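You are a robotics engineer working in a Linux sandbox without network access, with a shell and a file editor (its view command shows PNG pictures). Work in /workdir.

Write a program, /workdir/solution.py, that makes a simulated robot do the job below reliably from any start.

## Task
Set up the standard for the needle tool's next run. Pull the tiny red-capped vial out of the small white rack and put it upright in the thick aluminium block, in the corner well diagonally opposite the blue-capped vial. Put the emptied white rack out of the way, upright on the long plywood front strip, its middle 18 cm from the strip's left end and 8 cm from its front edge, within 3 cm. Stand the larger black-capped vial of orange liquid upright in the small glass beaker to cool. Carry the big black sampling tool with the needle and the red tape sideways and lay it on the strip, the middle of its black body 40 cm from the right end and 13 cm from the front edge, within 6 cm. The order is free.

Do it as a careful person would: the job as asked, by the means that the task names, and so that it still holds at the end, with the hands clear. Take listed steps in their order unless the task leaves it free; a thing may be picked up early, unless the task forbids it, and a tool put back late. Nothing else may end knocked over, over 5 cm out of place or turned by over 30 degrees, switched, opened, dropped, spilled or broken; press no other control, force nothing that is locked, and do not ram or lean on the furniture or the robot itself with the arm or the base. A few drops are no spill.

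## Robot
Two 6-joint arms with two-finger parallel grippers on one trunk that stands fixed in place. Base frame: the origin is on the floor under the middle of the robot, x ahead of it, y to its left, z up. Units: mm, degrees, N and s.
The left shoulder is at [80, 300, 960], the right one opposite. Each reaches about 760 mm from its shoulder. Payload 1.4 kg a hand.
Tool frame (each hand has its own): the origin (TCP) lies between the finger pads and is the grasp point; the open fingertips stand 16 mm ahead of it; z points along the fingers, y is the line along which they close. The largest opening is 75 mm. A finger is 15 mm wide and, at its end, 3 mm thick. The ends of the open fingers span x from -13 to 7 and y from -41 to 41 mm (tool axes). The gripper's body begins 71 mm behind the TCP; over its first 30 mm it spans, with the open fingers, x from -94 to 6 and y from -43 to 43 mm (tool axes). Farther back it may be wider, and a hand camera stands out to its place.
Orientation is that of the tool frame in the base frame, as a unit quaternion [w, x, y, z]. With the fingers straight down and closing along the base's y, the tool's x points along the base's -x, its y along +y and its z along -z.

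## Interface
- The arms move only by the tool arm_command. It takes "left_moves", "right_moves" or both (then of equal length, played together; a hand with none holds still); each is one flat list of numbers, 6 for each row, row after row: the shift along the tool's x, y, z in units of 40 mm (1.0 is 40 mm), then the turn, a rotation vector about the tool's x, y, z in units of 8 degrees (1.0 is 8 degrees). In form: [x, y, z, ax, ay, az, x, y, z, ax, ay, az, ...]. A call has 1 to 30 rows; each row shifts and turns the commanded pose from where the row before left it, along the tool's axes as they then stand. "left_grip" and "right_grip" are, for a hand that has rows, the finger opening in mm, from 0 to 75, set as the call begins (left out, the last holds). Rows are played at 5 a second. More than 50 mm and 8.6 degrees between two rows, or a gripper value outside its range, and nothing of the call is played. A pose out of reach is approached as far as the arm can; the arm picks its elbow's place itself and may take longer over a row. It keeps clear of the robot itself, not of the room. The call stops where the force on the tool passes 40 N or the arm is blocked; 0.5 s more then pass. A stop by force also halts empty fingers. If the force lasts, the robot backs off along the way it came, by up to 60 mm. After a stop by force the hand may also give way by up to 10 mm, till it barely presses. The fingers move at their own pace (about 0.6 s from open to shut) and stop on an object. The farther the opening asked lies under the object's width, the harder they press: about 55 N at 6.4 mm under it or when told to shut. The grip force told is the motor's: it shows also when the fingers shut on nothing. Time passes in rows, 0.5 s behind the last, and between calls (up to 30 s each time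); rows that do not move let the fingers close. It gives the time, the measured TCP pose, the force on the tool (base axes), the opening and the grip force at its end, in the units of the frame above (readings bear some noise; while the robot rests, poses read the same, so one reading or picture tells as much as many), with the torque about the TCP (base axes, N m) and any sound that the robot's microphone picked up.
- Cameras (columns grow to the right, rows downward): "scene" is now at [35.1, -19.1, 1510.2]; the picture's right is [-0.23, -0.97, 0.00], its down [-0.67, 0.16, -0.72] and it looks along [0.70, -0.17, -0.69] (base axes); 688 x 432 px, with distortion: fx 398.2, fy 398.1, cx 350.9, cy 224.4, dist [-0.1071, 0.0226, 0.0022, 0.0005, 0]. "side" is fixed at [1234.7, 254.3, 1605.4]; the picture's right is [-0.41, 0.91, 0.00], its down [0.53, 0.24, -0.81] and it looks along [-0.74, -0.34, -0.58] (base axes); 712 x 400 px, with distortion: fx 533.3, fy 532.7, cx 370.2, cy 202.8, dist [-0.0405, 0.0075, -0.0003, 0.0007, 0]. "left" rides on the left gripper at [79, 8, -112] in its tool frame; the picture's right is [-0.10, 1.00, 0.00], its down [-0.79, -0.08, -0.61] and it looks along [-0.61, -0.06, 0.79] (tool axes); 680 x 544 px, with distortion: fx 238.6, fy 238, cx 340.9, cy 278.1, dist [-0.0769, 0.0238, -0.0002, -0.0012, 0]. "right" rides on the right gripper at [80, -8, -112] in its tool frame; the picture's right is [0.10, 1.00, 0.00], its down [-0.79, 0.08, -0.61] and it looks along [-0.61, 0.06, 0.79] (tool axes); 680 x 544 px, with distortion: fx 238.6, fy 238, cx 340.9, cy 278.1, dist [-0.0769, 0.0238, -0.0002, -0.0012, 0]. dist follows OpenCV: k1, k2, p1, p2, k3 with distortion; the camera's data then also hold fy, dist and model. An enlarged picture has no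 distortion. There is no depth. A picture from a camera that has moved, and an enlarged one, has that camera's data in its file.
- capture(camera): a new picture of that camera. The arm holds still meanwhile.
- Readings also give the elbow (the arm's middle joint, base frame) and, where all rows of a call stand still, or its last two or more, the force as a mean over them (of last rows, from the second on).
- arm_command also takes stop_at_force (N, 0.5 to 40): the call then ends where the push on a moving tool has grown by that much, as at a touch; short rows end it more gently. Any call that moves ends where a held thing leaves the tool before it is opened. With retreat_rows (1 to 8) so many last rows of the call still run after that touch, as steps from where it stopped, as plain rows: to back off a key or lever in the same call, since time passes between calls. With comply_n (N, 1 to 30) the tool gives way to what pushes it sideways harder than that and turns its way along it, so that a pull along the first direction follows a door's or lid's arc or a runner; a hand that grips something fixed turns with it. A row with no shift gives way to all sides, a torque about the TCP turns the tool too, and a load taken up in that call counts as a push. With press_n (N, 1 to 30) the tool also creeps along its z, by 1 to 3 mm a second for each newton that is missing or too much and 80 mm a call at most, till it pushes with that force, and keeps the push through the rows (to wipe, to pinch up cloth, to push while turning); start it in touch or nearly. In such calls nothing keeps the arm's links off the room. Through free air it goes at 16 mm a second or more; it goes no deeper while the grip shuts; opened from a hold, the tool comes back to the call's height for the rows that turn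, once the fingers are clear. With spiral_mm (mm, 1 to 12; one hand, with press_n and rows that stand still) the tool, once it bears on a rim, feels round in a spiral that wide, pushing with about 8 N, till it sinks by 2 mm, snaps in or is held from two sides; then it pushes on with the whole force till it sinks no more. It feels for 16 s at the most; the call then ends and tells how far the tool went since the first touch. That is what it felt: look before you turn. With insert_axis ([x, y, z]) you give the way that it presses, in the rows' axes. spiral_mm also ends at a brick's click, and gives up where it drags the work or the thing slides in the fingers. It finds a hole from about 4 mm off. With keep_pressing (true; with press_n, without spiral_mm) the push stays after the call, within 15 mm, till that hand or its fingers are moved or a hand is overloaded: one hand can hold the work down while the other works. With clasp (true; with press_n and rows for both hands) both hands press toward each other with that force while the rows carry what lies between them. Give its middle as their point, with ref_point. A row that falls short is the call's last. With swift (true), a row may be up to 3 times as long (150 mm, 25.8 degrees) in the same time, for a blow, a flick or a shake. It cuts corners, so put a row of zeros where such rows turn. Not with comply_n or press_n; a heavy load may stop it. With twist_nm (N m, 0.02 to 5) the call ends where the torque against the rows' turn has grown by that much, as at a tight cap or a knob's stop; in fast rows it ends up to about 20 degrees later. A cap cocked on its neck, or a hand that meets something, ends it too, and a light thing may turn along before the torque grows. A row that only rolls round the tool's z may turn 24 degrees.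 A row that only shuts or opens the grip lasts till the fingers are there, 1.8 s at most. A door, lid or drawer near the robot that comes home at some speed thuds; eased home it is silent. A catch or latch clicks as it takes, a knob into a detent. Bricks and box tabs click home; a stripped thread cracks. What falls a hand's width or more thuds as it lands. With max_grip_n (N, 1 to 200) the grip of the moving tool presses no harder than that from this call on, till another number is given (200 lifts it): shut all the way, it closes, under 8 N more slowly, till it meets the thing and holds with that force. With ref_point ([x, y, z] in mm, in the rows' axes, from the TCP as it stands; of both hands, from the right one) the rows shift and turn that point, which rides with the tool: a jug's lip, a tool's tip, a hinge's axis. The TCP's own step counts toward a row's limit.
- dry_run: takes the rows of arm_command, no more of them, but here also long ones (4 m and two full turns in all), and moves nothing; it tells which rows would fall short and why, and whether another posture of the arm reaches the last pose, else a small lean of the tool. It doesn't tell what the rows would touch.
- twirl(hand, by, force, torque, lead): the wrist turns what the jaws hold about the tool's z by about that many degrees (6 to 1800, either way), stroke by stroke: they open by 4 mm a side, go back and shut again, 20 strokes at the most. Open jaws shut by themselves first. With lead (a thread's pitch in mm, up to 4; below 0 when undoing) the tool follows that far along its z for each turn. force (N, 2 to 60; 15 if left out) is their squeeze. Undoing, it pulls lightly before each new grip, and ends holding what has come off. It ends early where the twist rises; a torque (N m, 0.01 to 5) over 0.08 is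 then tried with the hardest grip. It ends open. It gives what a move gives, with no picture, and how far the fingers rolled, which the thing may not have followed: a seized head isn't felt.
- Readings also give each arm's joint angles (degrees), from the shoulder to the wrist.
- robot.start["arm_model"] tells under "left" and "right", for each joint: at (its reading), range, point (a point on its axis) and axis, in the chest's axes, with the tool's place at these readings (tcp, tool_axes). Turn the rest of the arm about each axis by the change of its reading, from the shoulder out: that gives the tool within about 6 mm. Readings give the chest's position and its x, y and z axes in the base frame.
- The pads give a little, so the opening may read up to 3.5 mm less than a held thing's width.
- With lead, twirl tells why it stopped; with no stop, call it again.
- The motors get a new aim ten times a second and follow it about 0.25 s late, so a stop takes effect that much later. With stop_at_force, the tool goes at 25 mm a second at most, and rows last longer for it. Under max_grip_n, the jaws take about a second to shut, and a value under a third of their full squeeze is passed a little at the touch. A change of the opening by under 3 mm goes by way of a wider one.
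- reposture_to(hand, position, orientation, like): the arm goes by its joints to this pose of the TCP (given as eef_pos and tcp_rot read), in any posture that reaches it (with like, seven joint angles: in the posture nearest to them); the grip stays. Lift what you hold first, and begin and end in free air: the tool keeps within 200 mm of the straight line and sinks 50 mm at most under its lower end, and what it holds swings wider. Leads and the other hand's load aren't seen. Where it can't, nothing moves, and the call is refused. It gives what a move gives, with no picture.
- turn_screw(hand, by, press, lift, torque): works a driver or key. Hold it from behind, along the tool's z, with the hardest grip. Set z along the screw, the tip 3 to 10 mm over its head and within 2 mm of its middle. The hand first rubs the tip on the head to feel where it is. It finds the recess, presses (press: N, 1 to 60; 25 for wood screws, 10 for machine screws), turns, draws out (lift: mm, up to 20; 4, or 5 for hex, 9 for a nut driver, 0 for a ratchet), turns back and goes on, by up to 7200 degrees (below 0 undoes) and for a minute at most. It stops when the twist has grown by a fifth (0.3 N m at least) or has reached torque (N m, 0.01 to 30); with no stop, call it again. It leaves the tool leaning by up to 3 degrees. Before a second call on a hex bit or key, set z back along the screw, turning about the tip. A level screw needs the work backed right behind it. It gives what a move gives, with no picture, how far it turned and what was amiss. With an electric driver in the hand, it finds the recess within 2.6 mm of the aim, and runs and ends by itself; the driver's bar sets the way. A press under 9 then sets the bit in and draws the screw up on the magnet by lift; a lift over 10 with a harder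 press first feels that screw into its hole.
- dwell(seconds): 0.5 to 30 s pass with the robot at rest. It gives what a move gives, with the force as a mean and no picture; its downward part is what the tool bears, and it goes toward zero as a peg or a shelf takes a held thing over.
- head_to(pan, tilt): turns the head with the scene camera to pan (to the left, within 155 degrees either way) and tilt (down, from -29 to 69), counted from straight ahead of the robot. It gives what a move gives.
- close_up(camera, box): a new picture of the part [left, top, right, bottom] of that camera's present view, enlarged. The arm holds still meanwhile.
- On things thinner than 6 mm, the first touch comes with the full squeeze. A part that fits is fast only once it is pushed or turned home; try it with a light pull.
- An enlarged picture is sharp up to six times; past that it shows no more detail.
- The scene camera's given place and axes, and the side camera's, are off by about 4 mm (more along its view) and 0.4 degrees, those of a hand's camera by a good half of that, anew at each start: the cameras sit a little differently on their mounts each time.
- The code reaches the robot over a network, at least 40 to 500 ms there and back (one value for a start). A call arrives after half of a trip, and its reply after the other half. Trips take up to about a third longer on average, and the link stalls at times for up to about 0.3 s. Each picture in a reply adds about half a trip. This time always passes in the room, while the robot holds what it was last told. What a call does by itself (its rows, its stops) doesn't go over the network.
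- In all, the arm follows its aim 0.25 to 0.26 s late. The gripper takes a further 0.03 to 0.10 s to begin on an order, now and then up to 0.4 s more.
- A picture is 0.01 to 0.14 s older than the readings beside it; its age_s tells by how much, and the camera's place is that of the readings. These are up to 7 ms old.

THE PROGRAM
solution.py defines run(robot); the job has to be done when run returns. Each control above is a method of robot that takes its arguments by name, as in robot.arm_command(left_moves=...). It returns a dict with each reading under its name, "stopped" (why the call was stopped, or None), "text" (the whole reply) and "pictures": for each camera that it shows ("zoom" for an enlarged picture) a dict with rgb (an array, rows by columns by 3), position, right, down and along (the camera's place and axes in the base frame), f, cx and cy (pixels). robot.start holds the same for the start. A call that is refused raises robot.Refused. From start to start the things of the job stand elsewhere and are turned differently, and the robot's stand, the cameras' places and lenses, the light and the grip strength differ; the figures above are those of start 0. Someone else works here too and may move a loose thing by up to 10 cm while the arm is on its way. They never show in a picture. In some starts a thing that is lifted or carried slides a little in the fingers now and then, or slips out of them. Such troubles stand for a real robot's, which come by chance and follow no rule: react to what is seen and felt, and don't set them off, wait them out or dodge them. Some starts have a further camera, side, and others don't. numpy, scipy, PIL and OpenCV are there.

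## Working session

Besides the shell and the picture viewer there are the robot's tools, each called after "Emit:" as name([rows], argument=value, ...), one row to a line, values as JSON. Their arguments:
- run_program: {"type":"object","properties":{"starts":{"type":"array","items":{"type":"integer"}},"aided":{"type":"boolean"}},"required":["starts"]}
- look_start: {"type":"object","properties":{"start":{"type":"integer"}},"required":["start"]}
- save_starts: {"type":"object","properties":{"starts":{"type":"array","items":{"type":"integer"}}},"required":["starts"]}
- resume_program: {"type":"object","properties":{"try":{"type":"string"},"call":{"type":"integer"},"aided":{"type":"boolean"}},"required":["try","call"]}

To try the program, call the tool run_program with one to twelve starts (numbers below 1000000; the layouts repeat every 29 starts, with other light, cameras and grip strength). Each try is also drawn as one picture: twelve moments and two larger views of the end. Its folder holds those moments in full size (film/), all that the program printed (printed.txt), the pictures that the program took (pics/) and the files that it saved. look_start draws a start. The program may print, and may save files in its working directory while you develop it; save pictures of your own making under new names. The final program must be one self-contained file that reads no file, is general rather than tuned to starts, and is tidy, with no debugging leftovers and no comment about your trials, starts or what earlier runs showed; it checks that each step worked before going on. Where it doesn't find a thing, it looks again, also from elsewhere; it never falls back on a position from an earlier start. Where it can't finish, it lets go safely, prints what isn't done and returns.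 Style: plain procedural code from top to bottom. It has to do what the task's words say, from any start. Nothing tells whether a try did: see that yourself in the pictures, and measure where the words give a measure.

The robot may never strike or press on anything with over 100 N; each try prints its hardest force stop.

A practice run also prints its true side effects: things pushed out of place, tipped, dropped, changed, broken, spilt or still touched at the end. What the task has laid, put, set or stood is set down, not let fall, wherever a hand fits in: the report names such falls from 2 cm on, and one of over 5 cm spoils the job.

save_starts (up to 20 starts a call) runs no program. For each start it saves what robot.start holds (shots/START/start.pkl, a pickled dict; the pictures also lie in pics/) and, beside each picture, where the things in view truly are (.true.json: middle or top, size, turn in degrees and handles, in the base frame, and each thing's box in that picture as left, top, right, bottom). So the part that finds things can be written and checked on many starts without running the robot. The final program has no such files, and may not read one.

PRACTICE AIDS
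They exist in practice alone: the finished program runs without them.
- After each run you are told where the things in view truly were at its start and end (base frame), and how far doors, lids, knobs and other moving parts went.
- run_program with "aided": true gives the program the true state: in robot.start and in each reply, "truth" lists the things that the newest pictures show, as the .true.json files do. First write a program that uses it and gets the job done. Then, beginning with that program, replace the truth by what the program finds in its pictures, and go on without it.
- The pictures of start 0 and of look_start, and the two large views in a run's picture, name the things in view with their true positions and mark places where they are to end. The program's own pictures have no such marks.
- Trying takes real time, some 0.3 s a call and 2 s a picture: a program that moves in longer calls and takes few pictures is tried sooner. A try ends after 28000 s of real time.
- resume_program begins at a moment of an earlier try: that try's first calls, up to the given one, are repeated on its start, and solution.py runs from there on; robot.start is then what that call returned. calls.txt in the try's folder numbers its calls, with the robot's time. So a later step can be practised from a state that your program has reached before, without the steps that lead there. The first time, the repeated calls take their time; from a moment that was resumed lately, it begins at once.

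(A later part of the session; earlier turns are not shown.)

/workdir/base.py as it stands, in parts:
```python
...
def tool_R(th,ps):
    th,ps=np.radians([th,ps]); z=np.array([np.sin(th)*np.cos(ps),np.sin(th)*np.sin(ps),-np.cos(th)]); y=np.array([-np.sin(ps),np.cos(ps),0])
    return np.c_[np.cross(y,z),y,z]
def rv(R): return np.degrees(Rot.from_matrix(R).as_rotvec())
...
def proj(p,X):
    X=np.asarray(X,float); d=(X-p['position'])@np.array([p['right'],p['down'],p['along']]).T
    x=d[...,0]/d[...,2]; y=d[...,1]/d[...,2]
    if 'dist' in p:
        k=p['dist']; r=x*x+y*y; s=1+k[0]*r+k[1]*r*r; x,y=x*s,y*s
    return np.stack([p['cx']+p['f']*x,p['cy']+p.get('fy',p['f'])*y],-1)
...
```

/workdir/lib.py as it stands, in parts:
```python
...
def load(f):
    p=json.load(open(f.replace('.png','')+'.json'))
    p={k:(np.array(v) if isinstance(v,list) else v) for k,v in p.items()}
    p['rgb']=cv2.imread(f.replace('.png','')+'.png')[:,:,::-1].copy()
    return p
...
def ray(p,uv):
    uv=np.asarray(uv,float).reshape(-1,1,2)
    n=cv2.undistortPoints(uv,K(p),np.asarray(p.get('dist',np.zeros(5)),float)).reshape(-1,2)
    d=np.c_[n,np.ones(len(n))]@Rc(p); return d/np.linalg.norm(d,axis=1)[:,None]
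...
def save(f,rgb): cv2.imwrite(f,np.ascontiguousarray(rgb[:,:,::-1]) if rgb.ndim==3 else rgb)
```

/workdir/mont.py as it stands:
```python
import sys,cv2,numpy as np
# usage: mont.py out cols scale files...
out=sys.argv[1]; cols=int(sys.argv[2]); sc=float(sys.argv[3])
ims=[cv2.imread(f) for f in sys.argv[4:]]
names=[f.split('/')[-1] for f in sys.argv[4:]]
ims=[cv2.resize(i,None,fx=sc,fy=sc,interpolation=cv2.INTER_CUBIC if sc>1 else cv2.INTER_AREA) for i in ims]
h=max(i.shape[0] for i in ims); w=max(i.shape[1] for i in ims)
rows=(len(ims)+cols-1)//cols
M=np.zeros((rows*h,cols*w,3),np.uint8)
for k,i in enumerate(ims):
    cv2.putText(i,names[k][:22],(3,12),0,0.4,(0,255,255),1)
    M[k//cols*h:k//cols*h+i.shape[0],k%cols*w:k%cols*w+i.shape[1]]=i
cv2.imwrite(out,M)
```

```bash
cd /workdir/runs/004_start0; cut -c1-150 printed.txt | sed 's/ T \[.*//' | head -70; ls pics | tr '\n' ' '
```

```text
 t1.7 l at [ 384.1  299.1 1008. ] err [  4.1  -0.9 -42. ] rot [-0.1  1.  -0.1] F [-0.7, 0.2, -2.7]
 t4.4 l at [ 483.7  262.9 1023.5] err [  3.7   2.9 -36.5] rot [0.  0.2 0.5] F [4.5, 0.9, 2.5]
 t5.7 l at [ 483.4  262.7 1023.6] err [  3.4   2.7 -36.4] rot [-0.1  0.2  0.5] F [4.6, 0.8, 0.9]
 t7.0 l at [ 483.4  262.7 1023.5] err [  3.4   2.7 -36.5] rot [-0.1  0.2  0.5] F [3.4, 0.6, 0.9]
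 t8.7 l at [538.6 247.9 953.4] err [ -1.4   1.9 -36.6] rot [ 0.   0.5 -0.2] F [-5.9, 1.0, -0.6]
axis 0
 t11.1 l at [540.3 247.6 955.3] err [ -1.2   1.6 -34.7] rot [-0.   0.3 -0.3] F [-3.9, 0.9, 0.2]
 t12.0 l at [542.8 247.4 956.6] err [ -0.2   1.4 -33.4] rot [-0.1 -0.  -0.3] F [-3.5, 1.4, -1.0]
 t12.9 l at [543.8 247.4 955.5] err [ -0.7   1.4 -34.5] rot [-0.1  0.1 -0.3] F [-3.5, -0.1, 0.3]
 t13.8 l at [545.5 247.1 955.8] err [ -0.5   1.1 -34.2] rot [-0.1  0.1 -0.3] F [-4.3, 0.6, -0.7]
 t14.8 l at [547.  246.8 956.1] err [ -0.5   0.8 -33.9] rot [-0.1 -0.  -0.3] F [-4.4, 1.0, -0.5]
 t15.7 l at [549.1 246.6 956.5] err [  0.1   0.6 -33.5] rot [-0.  -0.1 -0.2] F [-4.1, 1.1, -0.6]
 t16.6 l at [549.1 246.6 956.6] err [  1.6   0.6 -33.4] rot [-0.  -0.2 -0.2] F [-2.2, 0.6, -0.7]
 t17.5 l at [549.1 246.9 956.8] err [  3.1   0.9 -33.2] rot [-0.1 -0.2 -0.3] F [2.9, -1.3, 0.4]
 t18.4 l at [548.8 246.6 956.5] err [  4.3   0.6 -33.5] rot [-0.1 -0.1 -0.3] F [3.2, -0.1, 1.6]
 t19.3 l at [547.7 246.9 954.2] err [  4.7   0.9 -35.8] rot [-0.1  0.1 -0.3] F [3.3, -0.8, 0.5]
 t20.2 l at [545.8 246.9 952.9] err [  4.3   0.9 -37.1] rot [-0.   0.3 -0.3] F [7.1, 0.6, 0.4]
 t21.1 l at [543.9 247.1 952. ] err [  3.9   1.1 -38. ] rot [-0.   0.5 -0.3] F [5.3, 0.6, 1.0]
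 t22.0 l at [542.8 247.3 952.8] err [  4.3   1.3 -37.2] rot [-0.   0.4 -0.3] F [7.3, -0.5, 0.4]
 t22.9 l at [540.9 247.2 951.9] err [  3.9   1.2 -38.1] rot [ 0.1  0.5 -0.3] F [6.8, 0.2, -0.2]
 t23.8 l at [540.  247.3 952.5] err [  4.5   1.3 -37.5] rot [-0.   0.4 -0.3] F [3.5, 0.6, -0.3]
 t24.7 l at [538.  247.4 952.4] err [  4.    1.4 -37.6] rot [-0.   0.5 -0.3] F [4.9, 0.9, 1.0]
 t25.6 l at [538.  247.3 952.3] err [  2.5   1.3 -37.7] rot [-0.   0.5 -0.3] F [2.4, 1.1, 0.8]
 t26.5 l at [538.1 247.3 952.3] err [  1.1   1.3 -37.7] rot [-0.   0.5 -0.3] F [-1.3, 0.6, -0.3]
 t27.4 l at [538.2 247.3 952.4] err [ -0.3   1.3 -37.6] rot [-0.   0.5 -0.3] F [-2.6, 1.2, 0.3]
 t28.2 l at [539.6 247.2 954.3] err [ -0.4   1.2 -35.7] rot [-0.1  0.2 -0.3] F [-4.5, 1.0, -0.5]
axis 1
 t29.1 l at [539.7 247.7 954.4] err [ -0.3   0.2 -35.6] rot [-0.1  0.2 -0.3] F [-2.9, 0.4, -1.0]
 t30.0 l at [539.6 248.4 954.4] err [ -0.4  -0.6 -35.6] rot [-0.   0.2 -0.2] F [-3.1, 0.6, -0.8]
 t30.9 l at [539.8 249.3 954.5] err [ -0.2  -1.2 -35.5] rot [-0.   0.2 -0.2] F [-3.3, -0.1, -0.4]
 t31.8 l at [540.1 250.1 954.7] err [  0.1  -1.9 -35.3] rot [-0.1  0.2 -0.1] F [-3.6, -0.9, -0.9]
 t32.6 l at [540.3 252.5 954.6] err [  0.3  -1.  -35.4] rot [-0.1  0.1  0.2] F [-2.1, -0.7, -0.6]
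 t33.5 l at [540.6 254.  954.8] err [  0.6  -1.  -35.2] rot [-0.2  0.1  0.1] F [-1.5, -0.1, 0.0]
 t34.5 l at [540.5 253.3 954.6] err [  0.5  -0.2 -35.4] rot [-0.1  0.1  0. ] F [-2.5, 0.2, -1.1]
 t35.4 l at [540.5 252.4 954.9] err [  0.5   0.4 -35.1] rot [-0.2  0.1 -0.1] F [-2.4, 0.3, -1.0]
 t36.3 l at [540.5 251.6 954.9] err [  0.5   1.1 -35.1] rot [-0.2  0.1 -0.1] F [-2.3, 1.1, 0.7]
 t37.2 l at [540.3 250.6 955. ] err [  0.3   1.6 -35. ] rot [-0.1  0.1 -0.2] F [-1.9, 0.3, -0.2]
 t38.1 l at [540.4 248.8 955.6] err [  0.4   1.3 -34.4] rot [-0.  -0.  -0.2] F [-1.5, 0.6, -0.1]
 t39.2 l at [540.4 247.  955.6] err [  0.4   1.  -34.4] rot [-0.  -0.  -0.2] F [-1.7, 0.6, 1.4]
 t40.1 l at [541.2 245.6 957.1] err [  1.2   1.1 -32.9] rot [-0.  -0.2 -0.2] F [-0.3, 0.2, -0.2]
 t41.0 l at [541.3 244.2 956.8] err [  1.3   1.2 -33.2] rot [-0.  -0.2 -0.2] F [-3.3, 1.8, -0.2]
 t41.9 l at [541.2 243.  956.8] err [  1.2   1.5 -33.2] rot [ 0.1 -0.2 -0.1] F [-3.7, 1.5, -0.6]
 t42.8 l at [541. 241. 957.] err [  1.   1. -33.] rot [ 0.  -0.2 -0.3] F [-3.1, 1.9, -0.3]
 t43.6 l at [541.  242.  956.9] err [  1.    0.5 -33.1] rot [ 0.1 -0.2 -0.1] F [-2.0, 0.5, -0.7]
 t44.5 l at [541.2 242.7 957. ] err [  1.2  -0.3 -33. ] rot [ 0.  -0.2 -0. ] F [-2.6, 0.8, 0.7]
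 t45.4 l at [541.3 243.5 957. ] err [  1.3  -1.  -33. ] rot [ 0.  -0.2 -0. ] F [-1.5, 0.0, 0.1]
 t46.3 l at [541.6 245.4 957.1] err [  1.6  -0.6 -32.9] rot [-0.  -0.2  0.1] F [-1.8, -0.2, 0.6]
axis 2
 t47.2 l at [541.6 245.5 957.2] err [  1.6  -0.5 -34.3] rot [-0.  -0.2  0.1] F [-1.3, -0.8, 0.0]
 t48.0 l at [541.7 245.5 957.3] err [  1.7  -0.5 -35.7] rot [-0.  -0.2  0.1] F [-2.6, -1.3, -1.7]
 t48.9 l at [541.8 245.6 958.1] err [  1.8  -0.4 -36.4] rot [-0.  -0.2  0.1] F [-1.7, -1.0, -1.7]
 t49.8 l at [541.9 245.6 958.6] err [  1.9  -0.4 -37.4] rot [-0.  -0.2  0.1] F [-3.8, -0.9, -3.5]
 t50.7 l at [541.4 245.5 957.9] err [  1.4  -0.5 -39.6] rot [-0.   0.1  0.1] F [-1.4, -1.2, -2.6]
 t51.6 l at [542.  245.5 960.2] err [  2.   -0.5 -38.8] rot [-0.   0.1  0.1] F [-0.5, -0.3, -2.2]
 t52.5 l at [542.  245.6 960.2] err [  2.   -0.4 -37.3] rot [-0.  -0.   0.1] F [-1.1, -0.5, -1.9]
 t53.4 l at [542.  245.6 960.2] err [  2.   -0.4 -35.8] rot [-0.  -0.   0.1] F [0.0, -0.2, 0.7]
 t54.3 l at [542.  245.4 960.2] err [  2.   -0.6 -34.3] rot [-0.  -0.   0.1] F [0.6, 0.4, -0.5]
 t55.1 l at [542.9 245.4 960.9] err [  2.9  -0.6 -32.1] rot [-0.  -0.3  0.1] F [4.2, -1.1, 0.6]
 t56.0 l at [543.1 245.1 960.6] err [  3.1  -0.9 -30.9] rot [-0.  -0.3  0.1] F [1.2, -0.5, 1.1]
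 t56.9 l at [543.3 245.  960.5] err [  3.3  -1.  -29.5] rot [-0.1 -0.4  0.1] F [2.3, -0.9, 1.8]
 t57.8 l at [543.1 245.4 958.8] err [  3.1  -0.6 -29.7] rot [-0.1 -0.5  0.2] F [0.4, -0.6, 1.0]
 t58.7 l at [543.  244.9 958.2] err [  3.   -1.1 -28.8] rot [-0.2 -0.7  0. ] F [3.3, -1.8, 2.5]
 t59.6 l at [543.3 245.8 957.6] err [  3.3  -0.2 -27.9] rot [-0.2 -0.7  0. ] F [-0.4, 0.2, 1.4]
 t60.5 l at [543.4 245.4 955.4] err [  3.4  -0.6 -28.6] rot [-0.2 -0.7  0. ] F [0.4, -0.9, 1.8]
 t61.4 l at [543.4 245.6 955.3] err [  3.4  -0.4 -30.2] rot [-0.2 -0.7  0. ] F [-0.4, 0.3, 1.2]
 t62.2 l at [543.4 245.6 955.4] err [  3.4  -0.4 -31.6] rot [-0.2 -0.7  0. ] F [-2.1, -0.1, -1.0]
 t63.1 l at [543.3 245.7 955.3] err [  3.3  -0.3 -33.2] rot [-0.1 -0.5  0.2] F [-2.3, -0.5, -0.4]
 t64.0 l at [542.1 245.9 954.1] err [  2.1  -0.1 -35.9] rot [-0.  -0.3  0.1] F [-2.5, -0.2, 0.0]
 t65.7 r at [ 382.3 -301.8 1010.5] err [  2.3  -1.8 -39.5] rot [0.  0.8 0.1] F [-2.0, -0.4, -2.8]
 t70.2 r at [ 454.4  -62.3 1069.4] err [  4.4  -2.3 -30.6] rot [ 0.1 -0.5 -0.6] F [0.2, 0.6, 2.2]
000_left.json 000_left.png 000_right.json 000_right.png 000_scene.json 000_scene.png 000_side.json 000_side.png 006_left.json 006_left.png 008_left.json 008_left.png 009_scene.json 009_scene.png 010_zoom.json 010_zoom.png 011_side.json 011_side.png 012_zoom.json 012_zoom.png 086_right.json 086_right.png 088_right.json 088_right.png 089_zoom.json 089_zoom.png 093_zoom.json 093_zoom.png 094_left.json 094_left.png 095_zoom.json 095_zoom.png 
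```

```bash
cd /workdir; P=runs/004_start0/pics; python3 mont.py /tmp/a.png 3 0.9 $P/006_left.png $P/008_left.png $P/010_zoom.png $P/012_zoom.png $P/088_right.png $P/089_zoom.png $P/093_zoom.png $P/094_left.png $P/095_zoom.png
```

```text
(no output)
```

View /tmp/a.png

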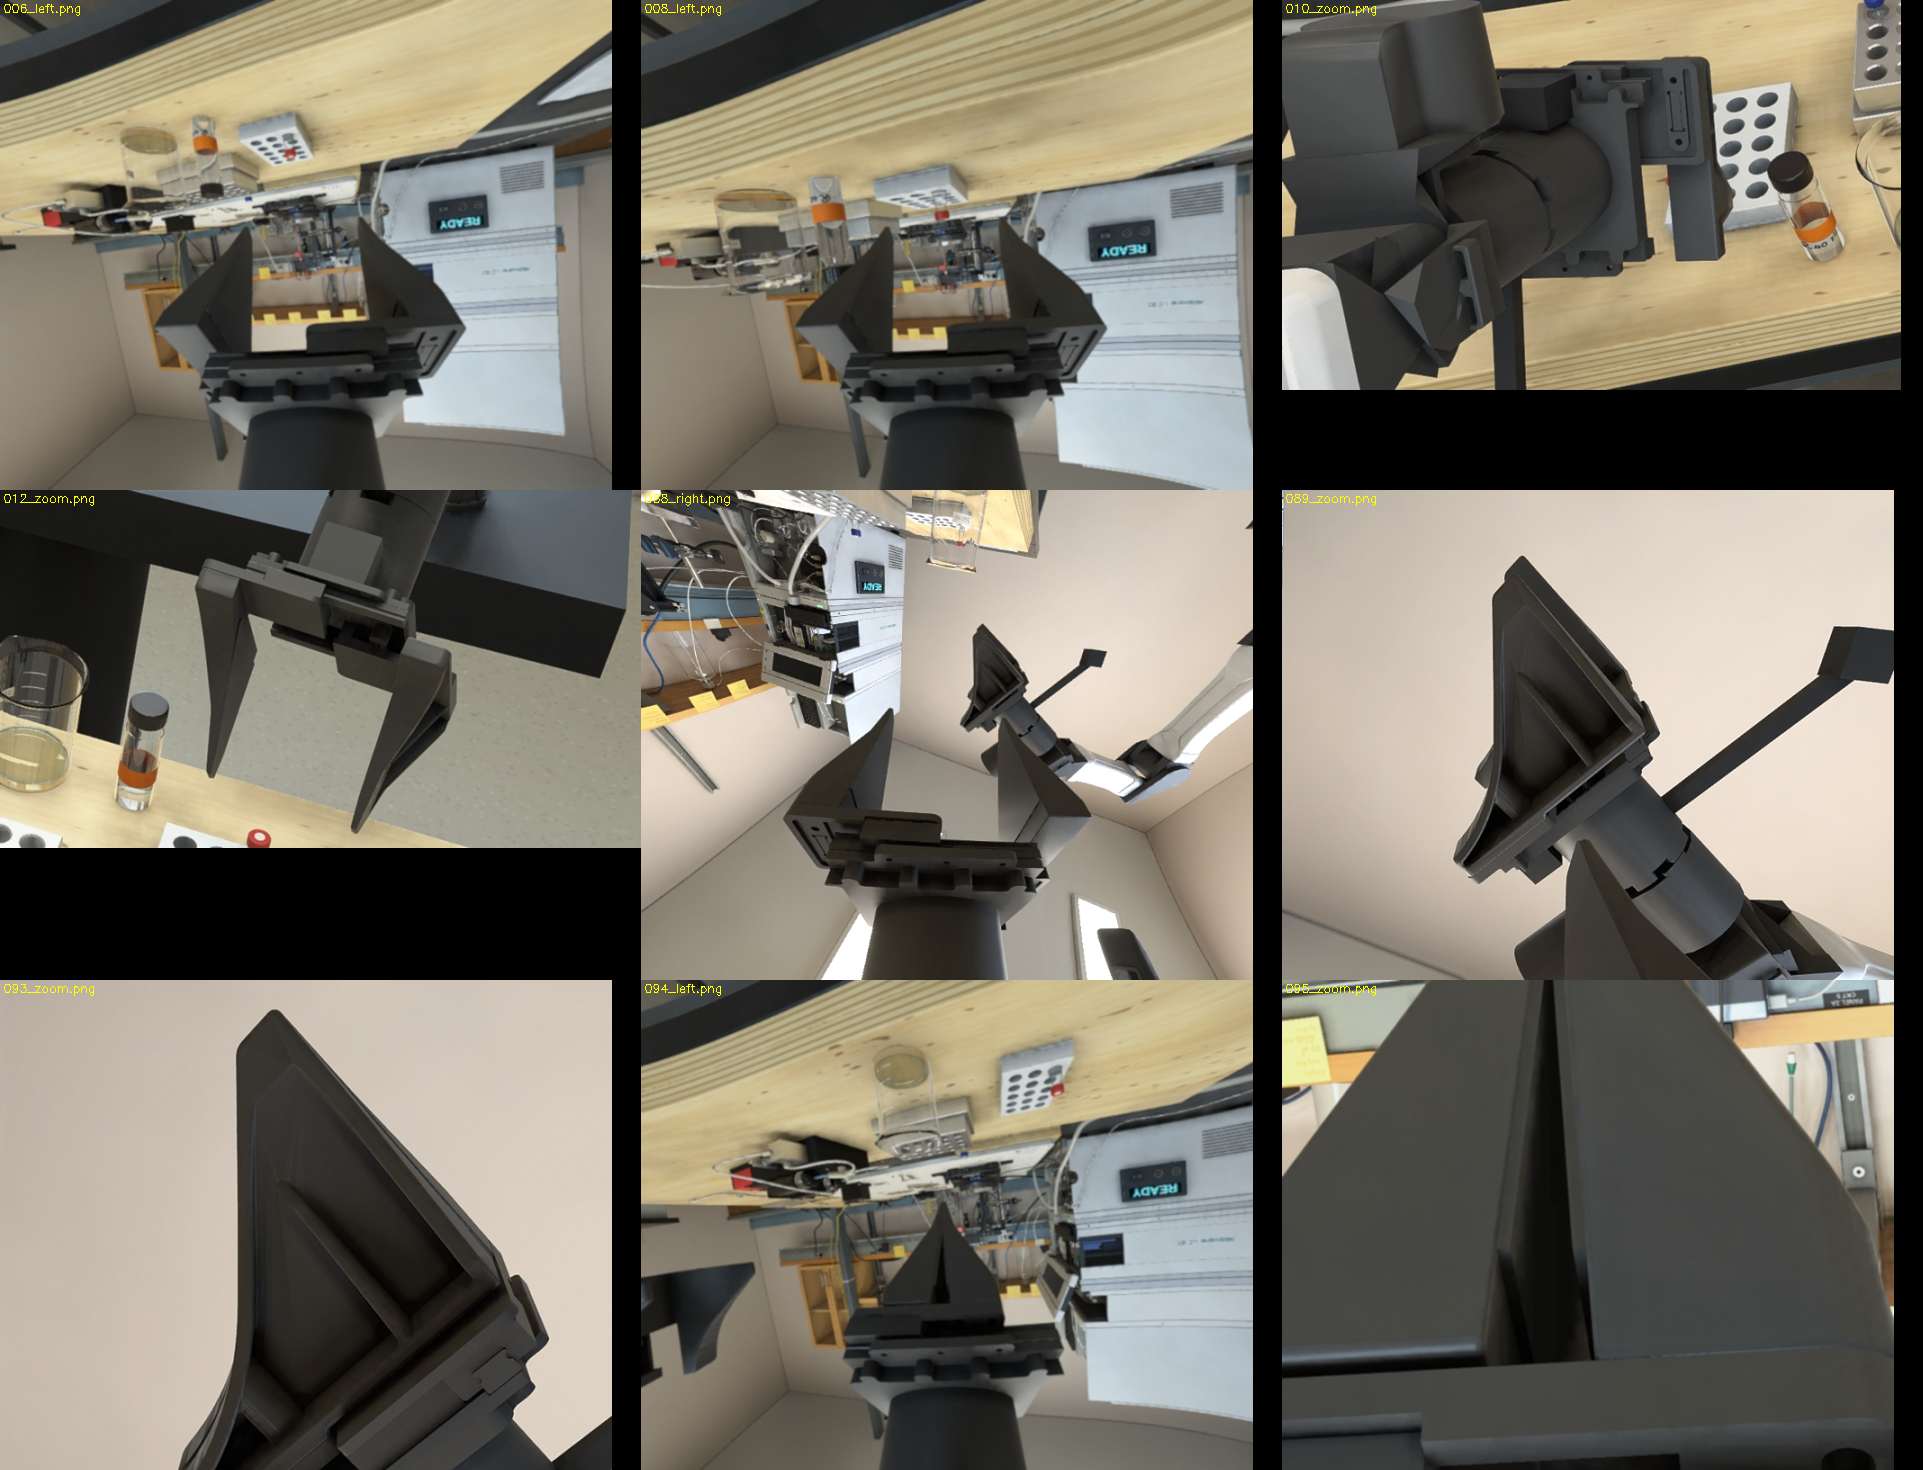

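```bash
cd /workdir; cat > /tmp/t.py <<'E'
import sys; sys.path.insert(0,'/workdir')
from lib import *
from base import tool_R,rv,Rv
P='runs/004_start0/pics/'
p=load(P+'093_zoom'); R=tool_R(55,-8); o=np.array([483,141.1,1041.5])
def onplane(p,uv,y=0):
    d=ray(p,uv); n=R[:,1]; t=((o-p['position'])@n+y)/(d@n); return (p['position']+d*t[:,None]-o)@R
pts=np.array([(275,1010),(238,1050),(237,1350),(185,1450),(500,1255),(285,1020),(546,1335)])-[0,980]
print(onplane(p,pts/0.9,-2))
p=load(P+'089_zoom')
pts=np.array([(1522,556),(1493,597),(1834,627),(1818,675),(1893,632),(1888,683),(1670,805),(1456,858),(1660,735),(1645,705),(1740,890),(1680,950),(1515,950)])-[1282,490]
print(onplane(p,pts[:2]/0.9,-40));print(onplane(p,pts[2:]/0.9,0))
a=load(P+'006_left')
from scipy.optimize import least_squares
cv2.imwrite('/tmp/a.png',cv2.resize(cv2.imread(P+'094_left.png')[40:240,60:520],None,fx=3.5,fy=3.5,interpolation=cv2.INTER_CUBIC))
a=load(P+'094_left'); im=cv2.imread('/tmp/a.png')
X=[[604+18*i,224+18*j,923] for i in range(-2,3) for j in(-1,0,1)]+[[623+18*i,45+18*j,947] for i in range(4) for j in range(6)]+[[529,107,914],[568,242,945]]
for u,v in proj(a,X): cv2.circle(im,(int((u-60+.5)*3.5),int((v-40+.5)*3.5)),3,(0,0,255),-1)
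cv2.imwrite('/tmp/a.png',im)
E
python3 /tmp/t.py
```

```text
[[  1.8  -2.    5. ]
 [ -9.6  -2.    5.2]
 [-60.4  -2.  -46.1]
 [-91.5  -2.  -56.9]
 [  2.4  -2.  -73.1]
 [  2.   -2.    1.9]
 [ -2.   -2.  -96.7]]
[[ 11.2 -40.    7.8]
 [ -6.5 -40.    5.7]]
[[  76.2    0.  -108.8]
 [  61.8    0.  -122.4]
 [  90.6    0.  -126.5]
 [  79.4    0.  -144.9]
 [ -21.     0.  -132.9]
 [-130.3    0.   -80.8]
 [  -2.1    0.   -98.9]
 [   1.9    0.   -82.2]
 [ -24.9    0.  -199.5]
 [ -73.9    0.  -215.4]
 [-151.8    0.  -154.2]]
```

View /tmp/a.png

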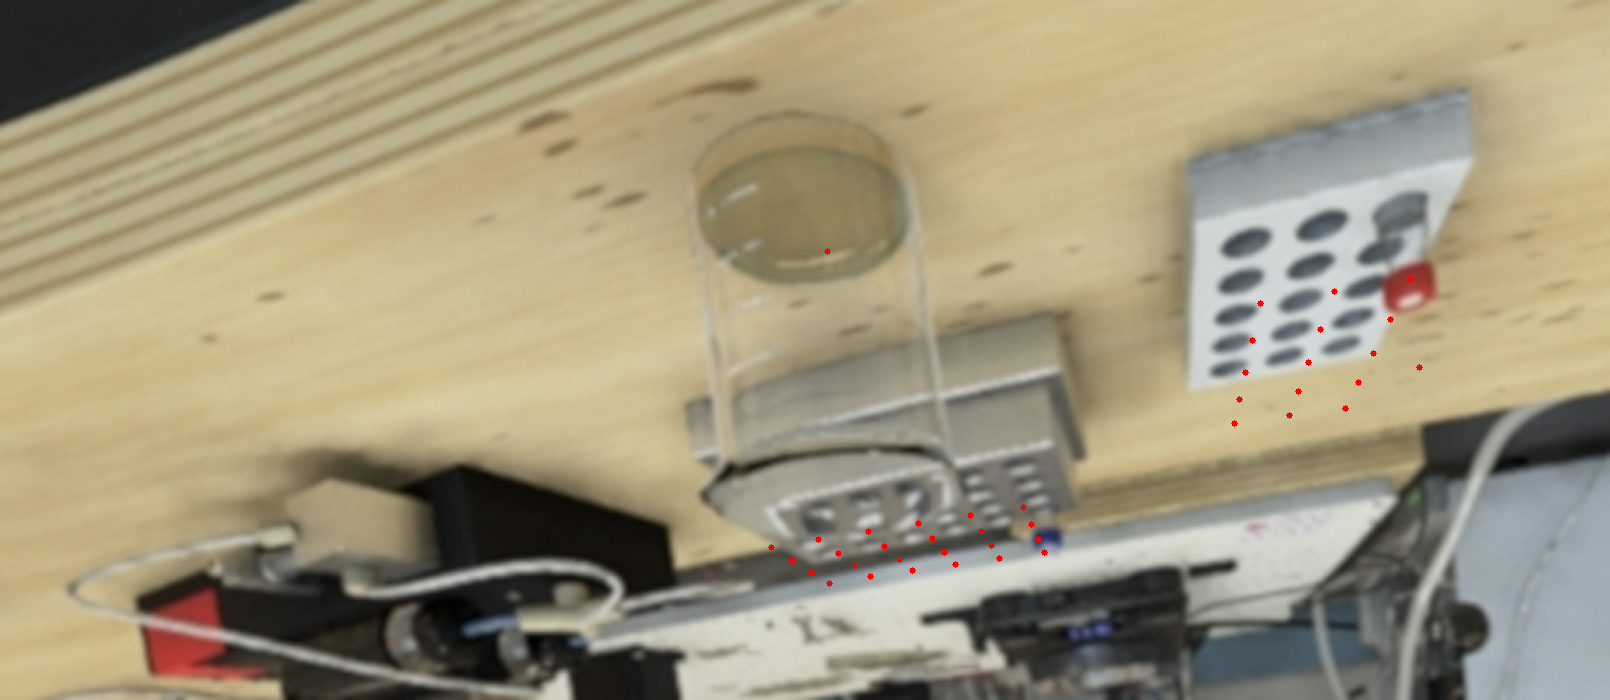

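```bash
cd /workdir; cat > manh.py <<'E'
import numpy as np, cv2
from scipy.spatial.transform import Rotation as Rot
def axes(p): return np.array([p['right'],p['down'],p['along']])
def segments(p,hand=True):
    g=cv2.cvtColor(p['rgb'],cv2.COLOR_RGB2GRAY); H,W=g.shape
    K=np.array([[p['f'],0,p['cx']],[0,p['fy'],p['cy']],[0,0,1.]]); s=1.5
    K2=np.array([[p['f']*s,0,p['cx']*s],[0,p['f']*s,p['cy']*s],[0,0,1.]])
    mx,my=cv2.initUndistortRectifyMap(K,np.asarray(p['dist'],float),None,K2,(int(W*s),int(H*s)),cv2.CV_32FC1)
    u=cv2.remap(g,mx,my,cv2.INTER_CUBIC,borderMode=cv2.BORDER_REPLICATE)
    L=cv2.createLineSegmentDetector().detect(u)[0].reshape(-1,4).astype(float)
    a=np.c_[(L[:,:2]-K2[:2,2])/K2[0,0],np.ones(len(L))]; b=np.c_[(L[:,2:]-K2[:2,2])/K2[0,0],np.ones(len(L))]
    ln=np.hypot(L[:,0]-L[:,2],L[:,1]-L[:,3])/s
    m=(a+b)/2; ok=ln>14
    if hand:
        ok&=~((np.abs(m[:,0])<0.8)&(m[:,1]>0.15)&(m[:,1]<0.9))&~((np.abs(m[:,0])<0.6)&(m[:,1]>-0.2)&(m[:,1]<=0.15)&0)&~((np.abs(m[:,0])<0.4)&(m[:,1]>0.8))
    n=np.cross(a,b); n/=np.linalg.norm(n,axis=1)[:,None]
    return n[ok],ln[ok],L[ok],u
def level(p,yaw=0.,dbg=False,span=8):
    n,ln,L,u=segments(p); n=n@axes(p)
    A=Rot.from_euler('z',yaw,degrees=True).as_matrix()
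    g=np.arange(-span,span+.1,1.); G=np.radians(np.stack(np.meshgrid(g,g,g),-1).reshape(-1,3))
    Ms=Rot.from_rotvec(G).as_matrix()
    r=np.abs(np.einsum('gij,nj->gni',(A.T@Ms).astype(np.float32),n.astype(np.float32))).min(2)
    w=np.minimum(ln,80)
    sc=(w/(1+(r/0.012)**2)).sum(1); E=Ms[sc.argmax()]
    for s in (0.015,0.01,0.007,0.005,0.005,0.004,0.004):
        m=n@E.T; d=m@A; k=np.abs(d).argmin(1); r=d[np.arange(len(d)),k]
        J=np.cross(m,A.T[k]); sig=np.hypot(s,0.12/ln); ww=1/sig**2/(1+(r/sig)**2)**2
        H=J.T@(J*ww[:,None]); E=Rot.from_rotvec(-np.linalg.solve(H,J.T@(ww*r))).as_matrix()@E
    sd=np.degrees(np.sqrt(np.diag(np.linalg.inv(H))))
    if dbg:
        im=cv2.cvtColor(u,cv2.COLOR_GRAY2RGB)
        for l,kk,rr,ss in zip(L,k,r,sig): cv2.line(im,(int(l[0]),int(l[1])),(int(l[2]),int(l[3])),[(255,0,0),(0,255,0),(0,0,255)][kk] if abs(rr)<1.5*ss else (255,255,0),1)
        return E,sd,im
    return E,sd
E
cat > /tmp/t.py <<'E'
import sys,time; sys.path.insert(0,'/workdir')
from lib import *
from base import tool_R,rv,Rv
from manh import *
np.set_printoptions(precision=2)
P='runs/004_start0/pics/'
for f in ['000_left','006_left','008_left','094_left','000_right','086_right','088_right']:
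    p=load(P+f); t=time.time(); E,sd,im=level(p,dbg=True); print(f,rv(E),sd,time.time()-t)
    if f=='094_left': save('/tmp/a.png',im)
for s in range(8):
  for h in('left','right'):
    p=load(f'shots/{s}/pics/000_{h}'); E,sd=level(p); print(s,h,rv(E),sd)
E
python3 /tmp/t.py
```

```text
Traceback (most recent call last):
  File "/tmp/t.py", line 8, in <module>
    p=load(P+f); t=time.time(); E,sd,im=level(p,dbg=True); print(f,rv(E),sd,time.time()-t)
                                        ~~~~~^^^^^^^^^^^^
  File "/workdir/manh.py", line 19, in level
    n,ln,L,u=segments(p); n=n@axes(p)
             ~~~~~~~~^^^
  File "/workdir/manh.py", line 15, in segments
    ok&=~((np.abs(m[:,0])<0.8)&(m[:,1]>0.15)&(m[:,1]<0.9))&~((np.abs(m[:,0])<0.6)&(m[:,1]>-0.2)&(m[:,1]<=0.15)&0)&~((np.abs(m[:,0])<0.4)&(m[:,1]>0.8))
numpy._core._exceptions._UFuncOutputCastingError: Cannot cast ufunc 'bitwise_and' output from dtype('int64') to dtype('bool') with casting rule 'same_kind'
```

View /tmp/a.png

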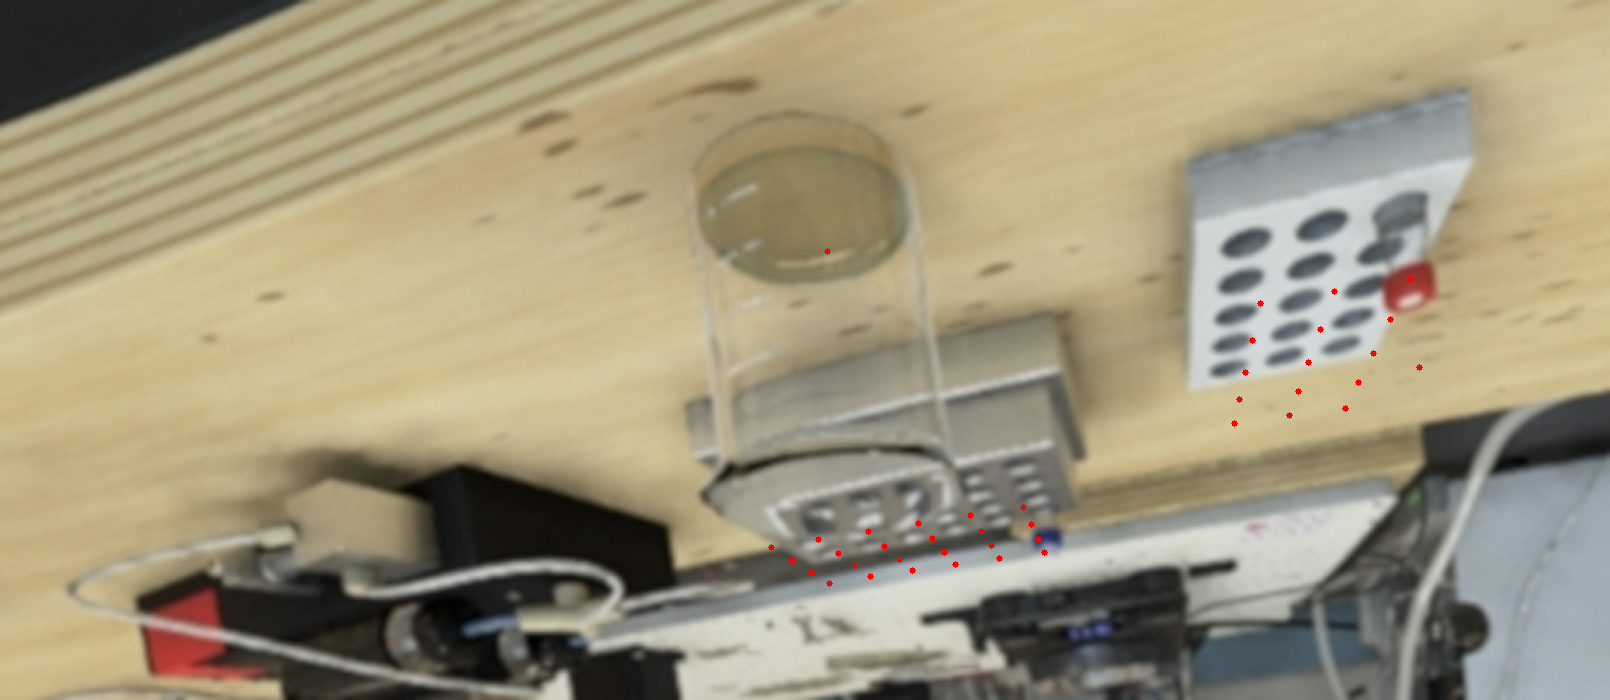

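```bash
cd /workdir; sed -i 's/&~((np.abs(m\[:,0\])<0.6)&(m\[:,1\]>-0.2)&(m\[:,1\]<=0.15)&0)//' manh.py; python3 /tmp/t.py
```

```text
000_left [ 0.11 -2.82 -3.25] [0.05 0.07 0.09] 0.5796849727630615
006_left [ 2.41 -3.02 -1.42] [0.04 0.11 0.07] 0.7422137260437012
008_left [ 2.39 -2.48 -1.49] [0.03 0.14 0.06] 0.5963022708892822
094_left [ 2.04 -3.04 -1.59] [0.04 0.17 0.07] 0.698861837387085
000_right [ 0.28 -0.81  2.3 ] [0.06 0.07 0.09] 0.4218735694885254
086_right [-0.98 -2.91  0.06] [0.05 0.07 0.07] 0.6440224647521973
088_right [-1.   -2.9   0.03] [0.04 0.07 0.08] 0.6570863723754883
0 left [ 0.11 -2.82 -3.25] [0.05 0.07 0.09]
0 right [ 0.28 -0.81  2.3 ] [0.06 0.07 0.09]
1 left [-0.91 -2.76  3.2 ] [0.05 0.07 0.1 ]
1 right [ 1.67 -1.36  1.65] [0.08 0.08 0.11]
2 left [-0.45  2.47 -0.18] [0.08 0.08 0.11]
2 right [-0.17  1.99 -0.95] [0.07 0.08 0.11]
3 left [-0.1  -2.03  0.54] [0.05 0.07 0.09]
3 right [-0.47 -3.86 -0.45] [0.06 0.07 0.09]
4 left [-2.89  1.04  1.78] [0.06 0.07 0.1 ]
4 right [-0.28  2.   -0.41] [0.07 0.08 0.1 ]
5 left [-0.27  3.79 -0.43] [0.08 0.07 0.1 ]
5 right [-0.87  0.19  1.83] [0.07 0.06 0.09]
6 left [ 2.02 -3.12  1.26] [0.05 0.07 0.08]
6 right [1.83 4.78 1.6 ] [0.09 0.09 0.12]
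7 left [ 1.05 -2.92 -0.9 ] [0.05 0.08 0.09]
7 right [-0.43  1.5   0.78] [0.06 0.07 0.1 ]
```

```bash
cd /workdir; python3 mont.py /tmp/a.png 3 0.95 $(for s in 1 5 7 11 12 13 15 16 21 22 25 28; do echo shots/$s/pics/000_scene.png; done)
```

```text
(no output)
```

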